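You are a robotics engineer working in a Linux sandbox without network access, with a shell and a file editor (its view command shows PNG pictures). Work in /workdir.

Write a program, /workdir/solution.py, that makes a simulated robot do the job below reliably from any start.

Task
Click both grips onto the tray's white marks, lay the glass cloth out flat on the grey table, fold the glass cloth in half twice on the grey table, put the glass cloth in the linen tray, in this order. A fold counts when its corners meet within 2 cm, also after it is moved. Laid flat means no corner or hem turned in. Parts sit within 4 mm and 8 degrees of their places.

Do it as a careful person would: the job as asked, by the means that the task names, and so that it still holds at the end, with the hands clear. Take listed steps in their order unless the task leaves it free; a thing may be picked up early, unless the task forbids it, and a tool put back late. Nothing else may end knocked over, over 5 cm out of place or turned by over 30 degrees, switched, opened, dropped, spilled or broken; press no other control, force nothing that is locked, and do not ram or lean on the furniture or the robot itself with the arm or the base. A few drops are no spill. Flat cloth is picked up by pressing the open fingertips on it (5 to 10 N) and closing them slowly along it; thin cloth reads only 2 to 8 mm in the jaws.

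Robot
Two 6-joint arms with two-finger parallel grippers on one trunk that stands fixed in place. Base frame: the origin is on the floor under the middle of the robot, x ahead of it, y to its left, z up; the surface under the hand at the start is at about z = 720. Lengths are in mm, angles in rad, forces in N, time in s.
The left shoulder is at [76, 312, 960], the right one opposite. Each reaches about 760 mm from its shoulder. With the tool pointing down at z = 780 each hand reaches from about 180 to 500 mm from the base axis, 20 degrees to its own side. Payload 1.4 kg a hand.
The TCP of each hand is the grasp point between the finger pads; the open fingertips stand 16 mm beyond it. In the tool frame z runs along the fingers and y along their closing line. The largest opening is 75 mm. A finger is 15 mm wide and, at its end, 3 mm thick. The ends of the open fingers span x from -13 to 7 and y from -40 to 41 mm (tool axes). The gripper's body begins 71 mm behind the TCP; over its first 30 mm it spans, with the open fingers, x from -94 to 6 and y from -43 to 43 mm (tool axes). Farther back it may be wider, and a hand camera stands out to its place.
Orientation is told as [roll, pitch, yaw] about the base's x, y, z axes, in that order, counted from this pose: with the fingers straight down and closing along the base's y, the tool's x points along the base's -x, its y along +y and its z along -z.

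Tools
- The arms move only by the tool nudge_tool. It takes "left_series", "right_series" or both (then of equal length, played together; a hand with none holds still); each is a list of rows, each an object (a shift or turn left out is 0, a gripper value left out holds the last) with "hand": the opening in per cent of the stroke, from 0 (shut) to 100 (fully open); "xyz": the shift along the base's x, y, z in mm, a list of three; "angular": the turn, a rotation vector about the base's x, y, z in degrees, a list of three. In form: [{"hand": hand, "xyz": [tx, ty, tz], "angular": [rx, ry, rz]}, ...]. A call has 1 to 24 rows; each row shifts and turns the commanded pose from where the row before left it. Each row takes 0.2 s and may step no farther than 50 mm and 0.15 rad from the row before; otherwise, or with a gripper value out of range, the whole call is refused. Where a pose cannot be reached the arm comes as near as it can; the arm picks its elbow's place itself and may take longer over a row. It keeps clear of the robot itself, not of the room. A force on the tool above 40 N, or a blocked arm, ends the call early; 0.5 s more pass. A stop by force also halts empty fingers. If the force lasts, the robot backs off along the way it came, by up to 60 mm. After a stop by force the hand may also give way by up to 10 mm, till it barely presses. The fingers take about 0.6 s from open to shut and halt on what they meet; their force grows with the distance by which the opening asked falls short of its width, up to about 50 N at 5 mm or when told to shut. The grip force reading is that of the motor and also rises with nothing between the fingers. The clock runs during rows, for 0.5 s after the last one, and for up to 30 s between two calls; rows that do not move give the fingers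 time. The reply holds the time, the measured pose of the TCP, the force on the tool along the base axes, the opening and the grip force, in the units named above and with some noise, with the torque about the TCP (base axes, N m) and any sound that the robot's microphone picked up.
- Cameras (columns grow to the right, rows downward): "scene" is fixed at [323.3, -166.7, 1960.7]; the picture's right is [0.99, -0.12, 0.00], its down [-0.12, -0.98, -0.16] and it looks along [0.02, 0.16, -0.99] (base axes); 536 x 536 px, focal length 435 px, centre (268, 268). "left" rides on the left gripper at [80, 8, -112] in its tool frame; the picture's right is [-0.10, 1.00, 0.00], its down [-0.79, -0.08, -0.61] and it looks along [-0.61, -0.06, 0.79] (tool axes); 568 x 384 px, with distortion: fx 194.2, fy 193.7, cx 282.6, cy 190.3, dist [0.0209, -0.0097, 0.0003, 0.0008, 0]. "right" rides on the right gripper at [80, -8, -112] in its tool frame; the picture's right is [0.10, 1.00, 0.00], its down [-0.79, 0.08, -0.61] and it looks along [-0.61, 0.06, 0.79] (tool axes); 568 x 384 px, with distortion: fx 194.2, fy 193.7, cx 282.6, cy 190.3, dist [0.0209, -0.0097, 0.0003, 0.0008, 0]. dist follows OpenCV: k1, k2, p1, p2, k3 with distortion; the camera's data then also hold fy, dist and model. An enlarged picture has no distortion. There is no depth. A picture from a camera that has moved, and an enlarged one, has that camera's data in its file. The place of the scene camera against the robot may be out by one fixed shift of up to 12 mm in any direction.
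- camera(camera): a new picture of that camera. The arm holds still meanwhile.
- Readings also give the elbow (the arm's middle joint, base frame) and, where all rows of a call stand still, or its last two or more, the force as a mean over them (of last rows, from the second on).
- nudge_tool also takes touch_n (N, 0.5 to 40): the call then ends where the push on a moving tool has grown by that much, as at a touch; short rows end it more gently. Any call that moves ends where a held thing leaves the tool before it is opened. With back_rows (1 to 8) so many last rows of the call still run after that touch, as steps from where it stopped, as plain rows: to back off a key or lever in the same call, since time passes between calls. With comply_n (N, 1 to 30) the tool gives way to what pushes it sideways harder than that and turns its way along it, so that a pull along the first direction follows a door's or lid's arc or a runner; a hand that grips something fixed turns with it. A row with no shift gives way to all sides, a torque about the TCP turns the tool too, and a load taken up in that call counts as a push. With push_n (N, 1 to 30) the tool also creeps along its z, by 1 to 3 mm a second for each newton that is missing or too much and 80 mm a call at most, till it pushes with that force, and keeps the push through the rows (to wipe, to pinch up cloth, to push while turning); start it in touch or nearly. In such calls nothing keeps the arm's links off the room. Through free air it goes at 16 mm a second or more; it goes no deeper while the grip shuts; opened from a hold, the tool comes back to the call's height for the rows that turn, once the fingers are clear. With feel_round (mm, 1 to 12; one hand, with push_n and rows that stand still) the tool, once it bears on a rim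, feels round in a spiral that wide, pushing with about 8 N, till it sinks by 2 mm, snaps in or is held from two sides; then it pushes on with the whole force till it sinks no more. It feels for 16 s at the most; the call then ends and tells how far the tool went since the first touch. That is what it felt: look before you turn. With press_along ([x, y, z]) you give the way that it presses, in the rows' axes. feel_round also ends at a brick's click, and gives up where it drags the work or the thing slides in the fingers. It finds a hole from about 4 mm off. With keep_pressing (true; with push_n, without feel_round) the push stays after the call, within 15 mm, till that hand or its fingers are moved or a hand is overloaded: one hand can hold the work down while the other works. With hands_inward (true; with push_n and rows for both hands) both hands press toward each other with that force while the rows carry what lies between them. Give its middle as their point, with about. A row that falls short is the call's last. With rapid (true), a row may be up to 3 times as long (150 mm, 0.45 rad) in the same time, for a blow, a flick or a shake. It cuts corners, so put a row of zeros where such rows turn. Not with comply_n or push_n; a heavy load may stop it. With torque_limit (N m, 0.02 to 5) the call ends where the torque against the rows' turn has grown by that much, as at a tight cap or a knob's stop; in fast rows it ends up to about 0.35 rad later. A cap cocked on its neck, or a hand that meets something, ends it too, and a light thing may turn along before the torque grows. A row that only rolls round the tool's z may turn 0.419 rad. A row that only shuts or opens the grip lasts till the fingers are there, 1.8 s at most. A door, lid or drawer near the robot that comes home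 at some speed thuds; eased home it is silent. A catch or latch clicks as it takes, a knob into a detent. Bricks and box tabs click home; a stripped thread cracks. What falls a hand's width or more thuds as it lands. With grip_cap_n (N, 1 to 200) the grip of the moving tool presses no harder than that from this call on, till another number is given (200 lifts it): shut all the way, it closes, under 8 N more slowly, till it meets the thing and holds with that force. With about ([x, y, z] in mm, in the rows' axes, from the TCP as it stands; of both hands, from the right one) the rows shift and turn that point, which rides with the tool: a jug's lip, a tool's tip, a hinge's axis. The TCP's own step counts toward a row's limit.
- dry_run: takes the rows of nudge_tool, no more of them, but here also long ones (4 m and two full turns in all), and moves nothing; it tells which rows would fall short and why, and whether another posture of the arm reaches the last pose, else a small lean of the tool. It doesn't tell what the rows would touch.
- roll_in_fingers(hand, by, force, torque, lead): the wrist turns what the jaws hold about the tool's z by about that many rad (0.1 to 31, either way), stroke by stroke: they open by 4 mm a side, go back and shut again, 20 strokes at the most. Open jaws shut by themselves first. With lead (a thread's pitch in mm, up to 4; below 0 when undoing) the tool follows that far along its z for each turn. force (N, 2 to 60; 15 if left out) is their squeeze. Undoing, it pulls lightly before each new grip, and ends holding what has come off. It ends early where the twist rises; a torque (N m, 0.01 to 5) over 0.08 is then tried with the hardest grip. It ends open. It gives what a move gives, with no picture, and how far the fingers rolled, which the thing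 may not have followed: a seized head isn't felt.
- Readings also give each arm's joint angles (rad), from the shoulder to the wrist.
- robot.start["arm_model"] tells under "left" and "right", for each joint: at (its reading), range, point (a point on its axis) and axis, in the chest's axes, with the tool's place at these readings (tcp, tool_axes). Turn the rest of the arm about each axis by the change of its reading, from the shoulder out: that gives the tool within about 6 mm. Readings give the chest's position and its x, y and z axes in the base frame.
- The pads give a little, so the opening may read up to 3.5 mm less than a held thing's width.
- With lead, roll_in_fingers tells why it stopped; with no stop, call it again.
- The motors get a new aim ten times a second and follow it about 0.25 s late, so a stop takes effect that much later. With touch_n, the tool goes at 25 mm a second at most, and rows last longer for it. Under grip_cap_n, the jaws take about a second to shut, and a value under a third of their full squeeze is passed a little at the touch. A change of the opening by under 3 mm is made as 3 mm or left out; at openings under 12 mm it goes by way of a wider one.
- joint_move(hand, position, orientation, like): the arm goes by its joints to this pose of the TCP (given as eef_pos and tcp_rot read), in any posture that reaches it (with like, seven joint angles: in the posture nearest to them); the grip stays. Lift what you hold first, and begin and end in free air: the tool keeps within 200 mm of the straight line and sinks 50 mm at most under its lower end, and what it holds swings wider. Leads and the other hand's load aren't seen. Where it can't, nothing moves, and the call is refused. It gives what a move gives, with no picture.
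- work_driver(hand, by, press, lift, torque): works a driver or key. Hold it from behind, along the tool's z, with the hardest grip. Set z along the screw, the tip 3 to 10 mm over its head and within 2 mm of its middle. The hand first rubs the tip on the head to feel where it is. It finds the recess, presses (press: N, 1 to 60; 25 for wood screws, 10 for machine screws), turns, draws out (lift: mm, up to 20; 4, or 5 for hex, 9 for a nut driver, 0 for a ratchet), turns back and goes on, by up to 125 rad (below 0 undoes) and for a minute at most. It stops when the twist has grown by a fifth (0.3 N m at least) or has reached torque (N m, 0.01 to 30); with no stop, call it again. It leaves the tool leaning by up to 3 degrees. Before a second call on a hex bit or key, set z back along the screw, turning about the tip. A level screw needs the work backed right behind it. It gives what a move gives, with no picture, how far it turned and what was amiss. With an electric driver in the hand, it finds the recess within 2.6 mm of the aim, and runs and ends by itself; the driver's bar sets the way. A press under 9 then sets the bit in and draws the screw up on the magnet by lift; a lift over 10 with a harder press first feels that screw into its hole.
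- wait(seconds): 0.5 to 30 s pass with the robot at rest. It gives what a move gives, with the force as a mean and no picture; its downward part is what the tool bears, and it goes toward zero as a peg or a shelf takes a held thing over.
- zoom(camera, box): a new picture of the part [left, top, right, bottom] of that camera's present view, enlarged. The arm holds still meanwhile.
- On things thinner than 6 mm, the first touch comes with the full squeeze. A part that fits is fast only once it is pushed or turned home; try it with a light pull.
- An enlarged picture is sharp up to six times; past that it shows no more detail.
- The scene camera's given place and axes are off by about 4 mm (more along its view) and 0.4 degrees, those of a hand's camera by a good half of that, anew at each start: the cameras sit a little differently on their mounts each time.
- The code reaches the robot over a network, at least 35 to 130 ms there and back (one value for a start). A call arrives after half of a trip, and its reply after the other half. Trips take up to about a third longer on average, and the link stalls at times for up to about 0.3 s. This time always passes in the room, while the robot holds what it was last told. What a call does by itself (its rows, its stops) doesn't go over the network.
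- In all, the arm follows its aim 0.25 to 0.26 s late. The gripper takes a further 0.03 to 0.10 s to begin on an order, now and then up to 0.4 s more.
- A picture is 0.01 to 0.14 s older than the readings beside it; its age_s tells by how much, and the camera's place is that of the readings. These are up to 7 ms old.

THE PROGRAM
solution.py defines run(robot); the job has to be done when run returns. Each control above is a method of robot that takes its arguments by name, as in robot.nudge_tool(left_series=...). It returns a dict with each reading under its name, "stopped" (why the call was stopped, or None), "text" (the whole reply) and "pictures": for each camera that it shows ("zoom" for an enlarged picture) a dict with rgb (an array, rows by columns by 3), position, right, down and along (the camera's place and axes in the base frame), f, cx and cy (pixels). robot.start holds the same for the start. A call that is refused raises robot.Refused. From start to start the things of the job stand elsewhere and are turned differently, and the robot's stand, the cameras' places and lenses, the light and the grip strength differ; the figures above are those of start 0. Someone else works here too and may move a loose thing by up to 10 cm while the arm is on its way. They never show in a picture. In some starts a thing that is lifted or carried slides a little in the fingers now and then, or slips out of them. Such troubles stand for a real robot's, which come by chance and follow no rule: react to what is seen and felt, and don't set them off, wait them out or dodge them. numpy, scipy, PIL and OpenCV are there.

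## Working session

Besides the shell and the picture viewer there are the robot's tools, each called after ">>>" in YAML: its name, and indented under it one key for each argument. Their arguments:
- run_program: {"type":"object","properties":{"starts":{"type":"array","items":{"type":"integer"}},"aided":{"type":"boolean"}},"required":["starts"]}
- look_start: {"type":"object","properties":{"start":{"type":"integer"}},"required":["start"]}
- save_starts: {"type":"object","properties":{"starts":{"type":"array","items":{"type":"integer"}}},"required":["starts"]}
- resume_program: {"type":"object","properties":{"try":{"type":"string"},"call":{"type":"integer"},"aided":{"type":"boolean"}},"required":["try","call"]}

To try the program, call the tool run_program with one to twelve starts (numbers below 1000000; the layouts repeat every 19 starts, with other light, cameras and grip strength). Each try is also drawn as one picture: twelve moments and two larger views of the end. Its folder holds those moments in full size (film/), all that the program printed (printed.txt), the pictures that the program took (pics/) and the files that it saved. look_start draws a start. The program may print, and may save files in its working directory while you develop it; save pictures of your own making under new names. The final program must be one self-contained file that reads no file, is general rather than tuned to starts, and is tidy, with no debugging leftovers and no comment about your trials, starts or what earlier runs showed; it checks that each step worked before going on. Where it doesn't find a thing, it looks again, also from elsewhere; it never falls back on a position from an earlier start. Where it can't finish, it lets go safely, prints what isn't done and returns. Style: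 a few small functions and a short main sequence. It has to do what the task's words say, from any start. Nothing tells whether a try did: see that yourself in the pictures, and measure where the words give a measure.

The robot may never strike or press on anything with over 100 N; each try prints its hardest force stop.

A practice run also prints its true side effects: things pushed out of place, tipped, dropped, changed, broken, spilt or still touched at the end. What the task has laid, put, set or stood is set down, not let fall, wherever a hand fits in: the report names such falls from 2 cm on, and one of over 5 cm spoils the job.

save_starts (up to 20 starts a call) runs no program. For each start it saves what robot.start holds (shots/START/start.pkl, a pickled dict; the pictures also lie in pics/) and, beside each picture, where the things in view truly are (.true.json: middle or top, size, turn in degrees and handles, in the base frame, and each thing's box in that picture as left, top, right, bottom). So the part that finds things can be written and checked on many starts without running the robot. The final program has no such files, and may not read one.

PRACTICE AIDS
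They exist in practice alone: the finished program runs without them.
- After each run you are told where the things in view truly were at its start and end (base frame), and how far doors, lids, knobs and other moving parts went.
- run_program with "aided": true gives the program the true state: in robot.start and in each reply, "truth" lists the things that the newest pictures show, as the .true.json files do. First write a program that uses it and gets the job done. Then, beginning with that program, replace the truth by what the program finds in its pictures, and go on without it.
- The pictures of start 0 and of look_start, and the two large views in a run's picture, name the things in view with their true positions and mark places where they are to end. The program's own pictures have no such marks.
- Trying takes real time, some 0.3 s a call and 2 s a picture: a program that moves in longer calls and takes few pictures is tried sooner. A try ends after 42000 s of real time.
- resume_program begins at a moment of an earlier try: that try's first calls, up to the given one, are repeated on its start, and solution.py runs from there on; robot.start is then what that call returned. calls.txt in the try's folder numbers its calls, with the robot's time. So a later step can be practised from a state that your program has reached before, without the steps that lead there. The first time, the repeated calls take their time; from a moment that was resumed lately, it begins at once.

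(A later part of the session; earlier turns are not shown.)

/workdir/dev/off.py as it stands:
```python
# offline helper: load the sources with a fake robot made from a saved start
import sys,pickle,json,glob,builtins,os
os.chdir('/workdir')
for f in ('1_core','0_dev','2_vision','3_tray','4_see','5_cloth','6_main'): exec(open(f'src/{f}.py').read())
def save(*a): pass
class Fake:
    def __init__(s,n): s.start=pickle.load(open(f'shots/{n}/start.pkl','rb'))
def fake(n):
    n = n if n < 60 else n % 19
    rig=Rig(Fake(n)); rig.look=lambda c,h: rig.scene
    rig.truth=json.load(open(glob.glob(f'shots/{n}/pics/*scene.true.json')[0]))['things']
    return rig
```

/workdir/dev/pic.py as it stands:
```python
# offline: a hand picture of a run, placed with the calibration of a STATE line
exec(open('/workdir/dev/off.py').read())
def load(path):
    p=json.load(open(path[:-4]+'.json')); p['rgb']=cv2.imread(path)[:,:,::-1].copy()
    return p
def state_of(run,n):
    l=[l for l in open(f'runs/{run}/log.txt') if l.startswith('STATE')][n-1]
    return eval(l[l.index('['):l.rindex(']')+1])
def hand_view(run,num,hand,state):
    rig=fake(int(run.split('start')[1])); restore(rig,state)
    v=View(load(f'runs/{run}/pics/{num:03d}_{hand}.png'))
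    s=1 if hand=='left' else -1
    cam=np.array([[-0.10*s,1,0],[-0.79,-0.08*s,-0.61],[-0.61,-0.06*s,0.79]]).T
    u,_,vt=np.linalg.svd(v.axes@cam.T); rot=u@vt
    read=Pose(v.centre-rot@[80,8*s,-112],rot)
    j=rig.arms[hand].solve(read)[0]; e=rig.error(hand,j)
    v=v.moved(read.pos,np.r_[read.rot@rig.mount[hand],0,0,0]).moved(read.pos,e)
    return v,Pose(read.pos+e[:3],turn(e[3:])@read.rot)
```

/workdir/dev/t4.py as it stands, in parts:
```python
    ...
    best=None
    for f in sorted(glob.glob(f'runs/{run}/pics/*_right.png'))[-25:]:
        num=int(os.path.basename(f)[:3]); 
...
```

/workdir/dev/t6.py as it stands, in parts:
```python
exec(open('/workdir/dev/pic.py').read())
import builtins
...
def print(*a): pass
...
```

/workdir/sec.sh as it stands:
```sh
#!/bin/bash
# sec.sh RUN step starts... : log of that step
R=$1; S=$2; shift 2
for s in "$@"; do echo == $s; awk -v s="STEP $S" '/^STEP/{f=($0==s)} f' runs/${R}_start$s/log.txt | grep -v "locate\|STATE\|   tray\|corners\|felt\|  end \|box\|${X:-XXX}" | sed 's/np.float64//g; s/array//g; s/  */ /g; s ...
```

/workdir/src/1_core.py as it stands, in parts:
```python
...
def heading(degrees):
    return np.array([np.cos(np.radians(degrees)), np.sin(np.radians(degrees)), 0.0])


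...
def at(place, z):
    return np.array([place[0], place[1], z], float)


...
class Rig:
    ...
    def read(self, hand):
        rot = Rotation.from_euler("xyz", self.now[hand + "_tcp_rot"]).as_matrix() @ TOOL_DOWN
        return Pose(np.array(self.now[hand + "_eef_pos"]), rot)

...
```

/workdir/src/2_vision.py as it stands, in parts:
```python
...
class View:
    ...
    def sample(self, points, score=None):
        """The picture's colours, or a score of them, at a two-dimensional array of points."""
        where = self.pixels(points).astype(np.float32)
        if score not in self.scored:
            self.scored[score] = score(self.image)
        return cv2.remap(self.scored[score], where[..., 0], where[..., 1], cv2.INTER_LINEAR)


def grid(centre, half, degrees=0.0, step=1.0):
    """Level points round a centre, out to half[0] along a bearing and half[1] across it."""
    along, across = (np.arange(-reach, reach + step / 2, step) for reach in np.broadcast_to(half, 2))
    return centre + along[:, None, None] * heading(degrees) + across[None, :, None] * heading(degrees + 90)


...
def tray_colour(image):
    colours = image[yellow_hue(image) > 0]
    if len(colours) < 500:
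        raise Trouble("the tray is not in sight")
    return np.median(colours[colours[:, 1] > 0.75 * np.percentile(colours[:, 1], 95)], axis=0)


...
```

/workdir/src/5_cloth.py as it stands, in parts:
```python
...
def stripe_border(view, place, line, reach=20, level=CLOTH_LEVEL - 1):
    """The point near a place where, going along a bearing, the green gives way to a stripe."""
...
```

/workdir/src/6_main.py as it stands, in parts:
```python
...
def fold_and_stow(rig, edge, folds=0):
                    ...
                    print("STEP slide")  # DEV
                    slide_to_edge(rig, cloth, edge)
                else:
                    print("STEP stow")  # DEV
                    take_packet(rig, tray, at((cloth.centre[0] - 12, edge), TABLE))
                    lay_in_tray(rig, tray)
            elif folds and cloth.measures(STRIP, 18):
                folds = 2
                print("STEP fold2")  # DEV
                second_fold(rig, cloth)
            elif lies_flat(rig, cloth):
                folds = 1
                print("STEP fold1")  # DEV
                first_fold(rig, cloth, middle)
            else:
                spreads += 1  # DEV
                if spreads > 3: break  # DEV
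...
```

View /workdir/m.png

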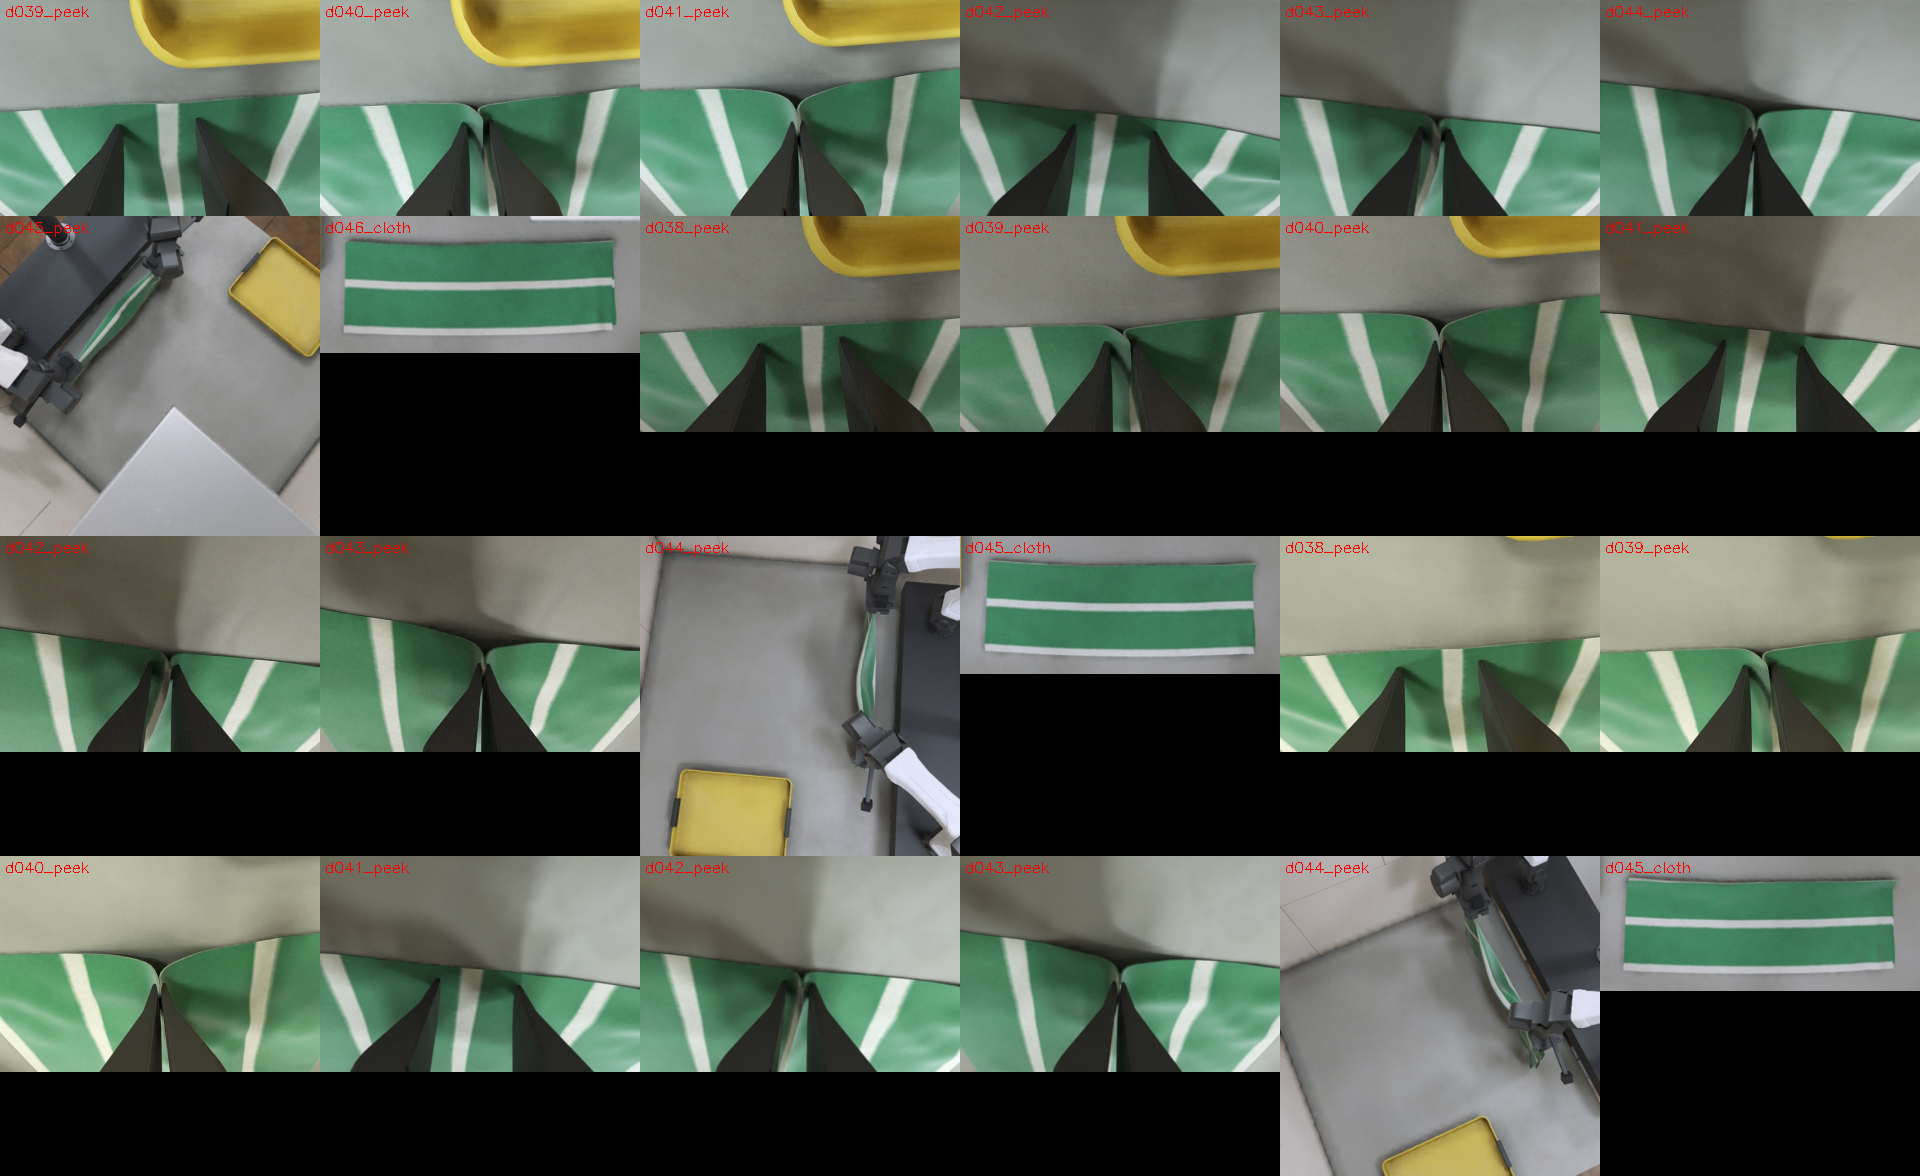

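```bash
cd /workdir && python3 - <<'EOF'
import glob,re,numpy as np
for r in (157,156,148):
  for d in sorted(glob.glob(f'runs/{r}_start*')):
    t=open(d+'/log.txt').read()
    if 'STEP fold1' not in t: continue
    t=t[t.index('STEP fold1'):]
    h=re.search(r'peek hang.*',t); c=re.search(r'TRUE cloth (\[\[.*?\]\])',t)
    if not(h and c): continue
    c=np.array(eval(c.group(1)))
    print(d[5:],re.sub(' +',' ',h.group(0)[12:]),'->',c[0]-c[1],c[3]-c[2],c[0][:2],c[3][:2], re.findall(r'holding (\w+) .*\] (.*)',t[:t.index('TRUE cloth')])[:0])
EOF
./sec.sh 157 fold1 67 | cut -c1-150
```

```text
157_start45  c0 [251 180 742] 0-3 [-13 488 3] 1-2 [ 12 490 7] 0-1 [-28 7 -5] 3-2 [-3 9 -1] -> [-8  5  2] [-9  7  0] [338 178] [ 343 -315] []
157_start59  c0 [283 176 743] 0-3 [ -6 489 -2] 1-2 [ 10 489 4] 0-1 [-22 5 -4] 3-2 [-6 5 2] -> [-8  1  1] [-5  5  2] [362 180] [ 364 -312] []
157_start60  c0 [263 169 744] 0-3 [ 4 492 1] 1-2 [ 15 490 5] 0-1 [-20 6 -4] 3-2 [-9 4 0] -> [-8  3  1] [-9  4  3] [345 166] [ 345 -329] []
157_start61  c0 [246 122 742] 0-3 [-22 488 -5] 1-2 [ 4 492 -7] 0-1 [-29 4 -1] 3-2 [-3 8 -3] -> [-15   2   0] [-11   3   3] [352 122] [ 344 -372] []
157_start62  c0 [250 123 750] 0-3 [-33 492 3] 1-2 [ 3 487 7] 0-1 [-41 9 -3] 3-2 [-5 4 1] -> [-10   4   2] [-7  5  1] [351 122] [ 352 -372] []
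157_start63  c0 [273 195 744] 0-3 [ -8 491 -3] 1-2 [ 7 489 0] 0-1 [-31 5 -3] 3-2 [-16 3 0] -> [-15   3   4] [-7  4  6] [365 198] [ 368 -295] []
157_start66  c0 [246 67 742] 0-3 [-27 490 3] 1-2 [ 5 490 2] 0-1 [-34 3 0] 3-2 [-2 3 -1] -> [-8 -2  2] [-6  2  2] [348  64] [ 353 -427] []
157_start67  c0 [286 196 747] 0-3 [ -7 488 -5] 1-2 [ 3 489 -2] 0-1 [-18 4 -5] 3-2 [-8 5 -2] -> [-20   3   0] [-9  3  0] [361 199] [ 363 -296] []
156_start40  c0 [261 179 742] 0-3 [ -5 494 1] 1-2 [ 10 490 6] 0-1 [-30 6 -2] 3-2 [-15 2 3] -> [-8  2  1] [-4  2  1] [360 179] [ 352 -316] []
156_start47  c0 [265 70 739] 0-3 [ -4 489 -4] 1-2 [ 14 491 -1] 0-1 [-22 2 -1] 3-2 [-4 4 2] -> [-6 -1  2] [-5  5  5] [353  69] [ 351 -420] []
156_start52  c0 [257 120 743] 0-3 [-17 487 2] 1-2 [ 2 486 9] 0-1 [-25 9 -4] 3-2 [-6 8 3] -> [-9  4  1] [-7  9  4] [341 116] [ 352 -375] []
156_start54  c0 [258 206 739] 0-3 [ 0 493 1] 1-2 [ 9 488 6] 0-1 [-21 8 -3] 3-2 [-12 3 2] -> [-8  4  1] [-1  4  2] [351 207] [ 348 -288] []
148_start48  c0 [260 167 736] 0-3 [-21 488 -20] 1-2 [ -7 490 -11] 0-1 [-18 4 -4] 3-2 [-4 6 5] -> [-6  7  2] [-8  7  1] [342 167] [ 361 -326] []
148_start49  c0 [267 106 745] 0-3 [ 6 490 0] 1-2 [ 12 487 6] 0-1 [-19 4 -4] 3-2 [-13 1 2] -> [-10   0   2] [-3  2  3] [343 108] [ 340 -386] []
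148_start50  c0 [254 67 735] 0-3 [ -8 487 -15] 1-2 [ 12 488 -9] 0-1 [-25 6 -5] 3-2 [-5 7 1] -> [-9  1  1] [-8  6  1] [337  68] [ 337 -423] []
148_start51  c0 [262 169 739] 0-3 [ -1 487 -2] 1-2 [ -7 490 -5] 0-1 [-7 5 0] 3-2 [-13 8 -3] -> [-11   0   1] [-10   7   0] [320 160] [ 349 -328] []
148_start52  c0 [265 21 743] 0-3 [ 41 490 12] 1-2 [ 46 483 18] 0-1 [-19 10 -4] 3-2 [-14 3 2] -> [-60  40   0] [-65  16   3] [283  41] [ 196 -419] []
148_start53  c0 [233 73 744] 0-3 [-19 488 4] 1-2 [ 6 492 8] 0-1 [-30 -1 -3] 3-2 [-5 3 1] -> [-10   0   1] [-4  2  2] [319  72] [ 322 -420] []
148_start55  c0 [250 176 743] 0-3 [ -1 490 2] 1-2 [ 7 489 5] 0-1 [-26 3 -3] 3-2 [-18 2 0] -> [-7  0  2] [-8  2  3] [330 174] [ 339 -318] []
== 67
STEP fold1
 peek pressed [[447, 181, 736]] c0 [295 202 721] 0-3 [ 8 489 -1] 1-2 [ 5 488 1] 0-1 [-329 15 -1] 3-2 [-332 14 1]
 peek gathered [[449, 180, 736]] c0 [313 208 721] 0-3 [ 27 495 -1] 1-2 [ -7 495 0] 0-1 [-299 14 0] 3-2 [-333 14 1]
 shut [([ 0.3, -0.3, 4.3])]
 peek pinched [2.1] [[446, 181, 759]] c0 [311 207 721] 0-3 [ 24 494 -1] 1-2 [-18 495 0] 0-1 [-291 10 0] 3-2 [-333 11 1]
 lopsided left 67.2 -50.0
 peek pressed [[438, -271, 737]] c0 [311 207 721] 0-3 [ 24 494 -1] 1-2 [-18 495 0] 0-1 [-291 10 0] 3-2 [-333 11 1]
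 peek gathered [[436, -272, 736]] c0 [310 206 721] 0-3 [ 12 497 -1] 1-2 [ 2 497 0] 0-1 [-293 12 0] 3-2 [-303 12 1]
 shut [([ 1.7, -0.1, 2.8])]
 peek pinched [2.1] [[440, -272, 758]] c0 [310 204 721] 0-3 [ 4 497 -1] 1-2 [ 2 495 0] 0-1 [-293 10 0] 3-2 [-295 8 1]
 lopsided right 63.5 -51.0
 peek hang [] c0 [286 196 747] 0-3 [ -7 488 -5] 1-2 [ 3 489 -2] 0-1 [-18 4 -5] 3-2 [-8 5 -2]
 T [[361, 199, 721], [381, 196, 721], [372, -299, 721], [363, -296, 721]] 0.5 739.0  [ 20.2 495.1 9.5 495. 498.1 492.3] {}
```

```bash
cd /workdir && ./st.py 156 148 110 | sed 's/.*fold1/fold1/' | grep fold2 | cut -c1-250; for r in 156 148 110; do for d in runs/${r}_start*; do echo "${d#runs/} $(grep '   at ' $d/log.txt | awk '{printf "%s:%s ", $2, $4}')"; done; done; grep -n "excess" runs/156_start47/solution.py
```

```text
fold1 w2.1 w2.7 [-8,2,1][-4,2,1] 8/5 ; fold2 w4.2 [-4,6,-13][2,10,-17] 15/20|9/7|21/16 ; uncurl [-2,6,-3][1,3,-7] 7/8|8/6|10/8 ; slide [-3,3,-9][2,-2,-15] 10/15|10/6|15/13 ; stow w3.9 !the tray is not in sight. !the tray is not in sight. !the tray is
fold1 w2.2 w2.5 [-6,-1,2][-5,5,5] 6/9 ; fold2 w3.9 [-19,1,-3][-6,7,-6] 19/11|7/8|14/14 ; uncurl [-17,2,-2][-5,9,-4] 17/11|5/9|13/13 ; slide [-17,2,-2][-5,6,-7] 17/10|6/8|12/13 ; stow w5.2 [2,14,-2][7,-2,-5] 14/9|6/12|5/12 ; home [2,15,-2][8,-1,-4] 15
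fold1 w2.2 w2.2 [-9,4,1][-7,9,4] 10/12 ; fold2 w4.5 [-10,14,-15][-6,10,-20] 23/23|10/6|28/18 ; uncurl [-7,8,-2][-5,1,-7] 11/9|11/7|16/4 ; slide [-7,9,-6][-5,1,-10] 13/11|11/7|18/7 ; stow w3.5 !the fingers do not hold all four layers. [-6,8,-6][-6,2,-
fold1 w2.2 w2.0 [-8,4,1][-1,4,2] 9/5 ; fold2 w6.2 [-19,2,-10][-15,-1,-14] 22/21|9/5|26/16 ; uncurl [-19,-2,-8][-16,-4,-11] 21/20|7/3|24/17 ; slide [-20,-4,-8][-15,-6,-12] 22/20|8/2|24/18 ; stow w4.0 !the tray is not in sight. !the tray is not in sigh
fold1 w1.6 w2.2 [-6,7,2][-8,7,1] 9/11 ; fold2 w6.8 [-7,11,-19][-11,9,-20] 23/25|9/12|30/22 ; uncurl [-4,2,-4][-8,-4,-12] 6/15|10/13|18/8 ; slide [-4,1,-5][-9,-3,-12] 6/15|9/13|19/9 ; stow !stopped in row 12 (right hand): the arm was b [-1,1,-5][-10,2
fold1 w2.2 w2.2 [-10,0,2][-3,2,3] 10/5 ; fold2 w4.4 [0,5,-12][4,10,-16] 13/19|9/7|18/17 ; uncurl [1,3,-3][5,4,-8] 4/10|9/6|8/12 ; slide [1,2,-3][5,4,-8] 4/10|9/6|8/11 ; stow !the fingers do not hold all four layers. [5,2,-3][4,7,-8] 6/11|3/7|9/9 ; st
fold1 w2.2 w2.2 [-9,1,1][-8,6,1] 9/10 ; fold2 w3.6 !a stripe is not in sight. [-18,8,-16][5,66,-11] 25/67|9/61|68/21 ; uncurl [-15,3,-5][0,4,-5] 16/6|9/9|12/10 ; slide [-15,4,-6][0,5,-6] 17/8|9/8|12/11 ; stow [15,9,-8][-47,-74,-3] 19/88|98/12|17/82
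fold1 w1.3 w2.6 [-11,0,1][-10,7,0] 11/12 ; fold2 w4.0 !a stripe is not in sight. [-12,-11,-9][-5,-6,-11] 19/13|11/6|20/14 ; uncurl [-13,-14,-4][-5,-16,-7] 20/18|12/4|23/17 ; slide [-14,-13,-7][-6,-14,-9] 20/18|12/4|23/17 ; stow !a place is out of rea
fold1 w2.2 w2.2 !stopped in row 11 (right hand): the force on [-60,40,0][-65,16,3] 72/67 ; fold2 !stopped in row 3 (right hand): the arm was bl [87,460,-3][82,436,0] 468/444|72/67|477/445 ; fold2 w5.8 [-12,4,-15][39,-33,-23] 20/56|70/14|30/61 ; uncur
fold1 w2.3 w2.7 [-10,0,1][-4,2,2] 10/5 ; fold2 w4.9 [2,10,-19][8,14,-20] 22/26|9/4|24/25 ; uncurl [4,5,-1][9,9,-4] 6/13|9/6|9/14 ; slide [4,4,-1][10,8,-6] 6/14|9/6|9/14 ; stow [11,-10,0][-26,-18,-4] 15/32|37/4|15/31
fold1 w2.2 w2.2 [-7,0,2][-8,2,3] 7/9 ; fold2 w4.2 [5,-2,-1][2,4,-12] 5/13|6/15|12/11 ; uncurl [6,-1,-2][3,1,-5] 6/6|7/11|6/14 ; slide [6,-1,-2][3,2,-5] 6/6|7/11|7/14 ; stow !the fingers do not hold all four layers. [4,0,-2][-3,-1,-7] 4/8|6/14|11/11 ;
fold1 w2.6/2.2 [-4,0,2][-7,2,5] 4/9 ; fold2 w3.8 [-8,5,-2][-11,7,-8] 10/15|5/9|18/6 ; uncurl [-7,4,-1][-9,5,-5] 8/11|5/7|15/5 ; stow w5.1 [0,-5,-2][10,-14,-6] 5/18|13/7|12/15
fold1 w2.2/2.2 [-18,12,4][-8,1,1] 22/8 ; fold2 w4.8 [6,7,-6][21,1,-8] 11/22|23/8|15/27 ; uncurl [5,6,-4][20,-6,-15] 9/26|26/13|17/28 ; stow w5.2 [0,4,-1][5,16,-9] 4/19|16/9|11/19
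fold1 w2.2/2.2 [-9,-2,0][-6,2,0] 9/6 ; fold2 w5.6 [-14,-1,-10][-13,5,-13] 17/19|8/9|25/13 ; uncurl [-15,-1,-7][-12,1,-11] 17/16|8/7|22/11 ; stow w6.4 [6,-15,0][25,-20,-5] 16/32|19/7|21/29
fold1 w2.2/2.2 [-9,2,0][-7,3,1] 9/8 ; fold2 w4.8 [-7,4,-6][-6,4,-10] 10/12|9/9|19/7 ; uncurl [-7,4,-2][-6,-1,-5] 8/8|9/9|16/4 ; stow w5.9 [3,-7,-2][14,-13,-8] 8/21|9/15|23/9
fold1 w2.8/2.1 [-34,38,0][-4,5,1] 51/6 ; fold2 w3.9 [-8,7,-13][24,-25,-14] 17/37|51/6|21/42 ; uncurl [-7,5,-5][26,-32,-8] 10/42|53/5|15/45 ; stow w5.7 [0,-5,-7][16,12,-13] 9/24|28/6|14/26
156_start40 -66:8.0 -54:2.0 
156_start45 
156_start47 -66:14.0 -45:-1.0 
156_start52 -66:14.0 -45:0.0 
156_start54 -66:17.0 -40:2.0 
156_start59 
148_start48 -66:13.0 -46:0.0 
148_start49 -66:11.0 -50:2.0 
148_start50 -66:9.0 -52:2.0 
148_start51 -66:15.0 -44:3.0 -37:-0.0 
148_start52 -66:14.0 -45:-1.0 
148_start53 -66:10.0 -51:0.0 
148_start54 
148_start55 -66:7.0 -56:2.0 
110_start40 
110_start41 -66:7.0 -56:0.0 
110_start42 -66:2.0 
110_start43 -66:16.0 -42:2.0 
110_start44 -66:10.0 -51:1.0 
110_start45 
110_start46 
110_start47 -66:15.0 -44:1.0 
1257:        excess = 0.4 * (2 * half - 50 - forward)
1259:            excess = (far - strip_end(rig, far - half * way, line - 90)) @ way - half + 3
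1260:        print("   at", round(forward - 2 * half), "excess", round(excess, 1), "stripe", round(stripe, 1))  # DEV
1261:        if excess < 2.5:
1263:        forward += np.clip(1.5 * excess, 7, 30)
```

```bash
cd /workdir && cat > dev/t7.py <<'EOF'
exec(open('/workdir/dev/pic.py').read())
import re
P=builtins.print
for s in (45,59,60,61,62,63,66,67):
    run=f'157_start{s}'
    T=open(f'runs/{run}/log.txt').read(); L=T.split('\n')
    k=[i for i,l in enumerate(L) if l.startswith('STEP fold2')][0]
    line=float(re.search(r'\] (\S+) folds',L[k-1]).group(1))
    n=sum(l.startswith('STATE') for l in L[:k])+1
    st=state_of(run,n)
    cs=[np.array(eval(x)) for x in re.findall(r'TRUE cloth (\[\[.*?\]\])',T[T.index('STEP fold2'):])[:2]]
    fs=sorted(glob.glob(f'runs/{run}/pics/*_right.png'))[-2:]
    v,p=hand_view(run,int(fs[0][-13:-10]),'right',st)
    def sb(f,level):
        try: return round(float((stripe_border(v,p.pos+f*heading(line+90),line,40,level)-p.pos)@heading(line)),1)
        except Trouble: return None
    P(s,line,'lower',[sb(f,722) for f in (30,25,20)],'top',[sb(-b,725) for b in (30,45,60,75,90,105,120,150)],'c0-c2',[(c[0]-c[2])[0] for c in cs],'c0-c3',[(c[0]-c[3])[0] for c in cs])
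EOF
python3 dev/t7.py | sed 's/np.int64//g'
```

```text
45 0.0 lower [15.8, 15.2, 15.0] top [-1.5, -2.0, -2.5, -2.8, -3.0, -3.0, -4.0, -7.0] c0-c2 [(-4), (-4)] c0-c3 [(4), (6)]
59 0.1 lower [1.3, 0.5, -0.3] top [-12.5, -14.5, -15.7, -16.5, -17.3, -18.0, -18.8, -20.5] c0-c2 [(-15), (-13)] c0-c3 [(-9), (-8)]
60 0.0 lower [6.8, 6.8, 6.0] top [0.5, -2.2, -6.8, -7.0, -7.8, -9.5, -11.2, -12.0] c0-c2 [(-11), (-9)] c0-c3 [(-5), (-5)]
61 -0.6 lower [4.8, 5.5, 5.8] top [-7.2, -7.8, -7.7, -7.8, -7.5, -7.2, -7.0, -5.2] c0-c2 [(-1), (0)] c0-c3 [(8), (9)]
62 -1.0 lower [6.7, 6.5, 6.0] top [-8.0, -7.8, -7.0, -7.0, -9.3, -10.5, -12.0, -12.5] c0-c2 [(-6), (-3)] c0-c3 [(1), (3)]
63 0.4 lower [24.0, 23.0, 22.3] top [3.7, 3.2, 3.2, 3.5, 3.5, 3.2, 3.8, 6.0] c0-c2 [(3), (3)] c0-c3 [(9), (9)]
66 0.6 lower [-1.2, -1.0, -1.0] top [-17.5, -19.0, -20.0, -21.0, -21.7, -22.0, -22.7, -23.3] c0-c2 [(-5), (-4)] c0-c3 [(2), (0)]
67 -0.1 lower [9.5, 9.0, 8.8] top [-3.7, -4.5, -4.5, -4.5, -3.7, -2.7, -2.0, -0.0] c0-c2 [(-2), (-1)] c0-c3 [(7), (7)]
```

```bash
cd /workdir && ls runs/157_start69/pics | grep left.png | head -12 | tr '\n' ' '; cat > dev/t8.py <<'EOF'
exec(open('/workdir/dev/pic.py').read())
P=builtins.print
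run='157_start69'
out=[]
for f in sorted(glob.glob(f'runs/{run}/pics/*_left.png'))[:12]:
    v,p=hand_view(run,int(f[-12:-9]),'left',[0.0]*15)
    if not 780<p.pos[2]<815: continue
    pts=grid(at(p.pos,736),70,step=0.5)
    im=v.sample(pts); d=v.sample(pts,darkness)
    out.append(np.vstack([im,np.dstack([np.clip(128+400*d,0,255),(d>0)*255,(d>0.15)*255])]))
    P(f,p.pos,tray_colour(v.image))
cv2.imwrite('m.png',cv2.resize(np.hstack(out).astype(np.uint8)[:,:,::-1],None,fx=1.2,fy=1.2))
EOF
python3 dev/t8.py
```

```text
000_left.png 011_left.png 013_left.png 022_left.png 024_left.png 029_left.png 045_left.png 067_left.png 070_left.png 089_left.png 091_left.png 108_left.png runs/157_start69/pics/013_left.png [453.7 282.3 798.2] [177.3 162.3  82.2]
runs/157_start69/pics/022_left.png [383.8 270.5 784.3] [172.1 153.8  69.2]
runs/157_start69/pics/024_left.png [335.6 273.  782.3] [163.6 143.7  61.1]
runs/157_start69/pics/029_left.png [337.3 273.5 781.7] [177.5 156.   66.9]
runs/157_start69/pics/070_left.png [447.6 231.  799.6] [198.1 182.3 107.8]
runs/157_start69/pics/091_left.png [431.9 229.9 800.3] [188.8 170.1  85.8]
```

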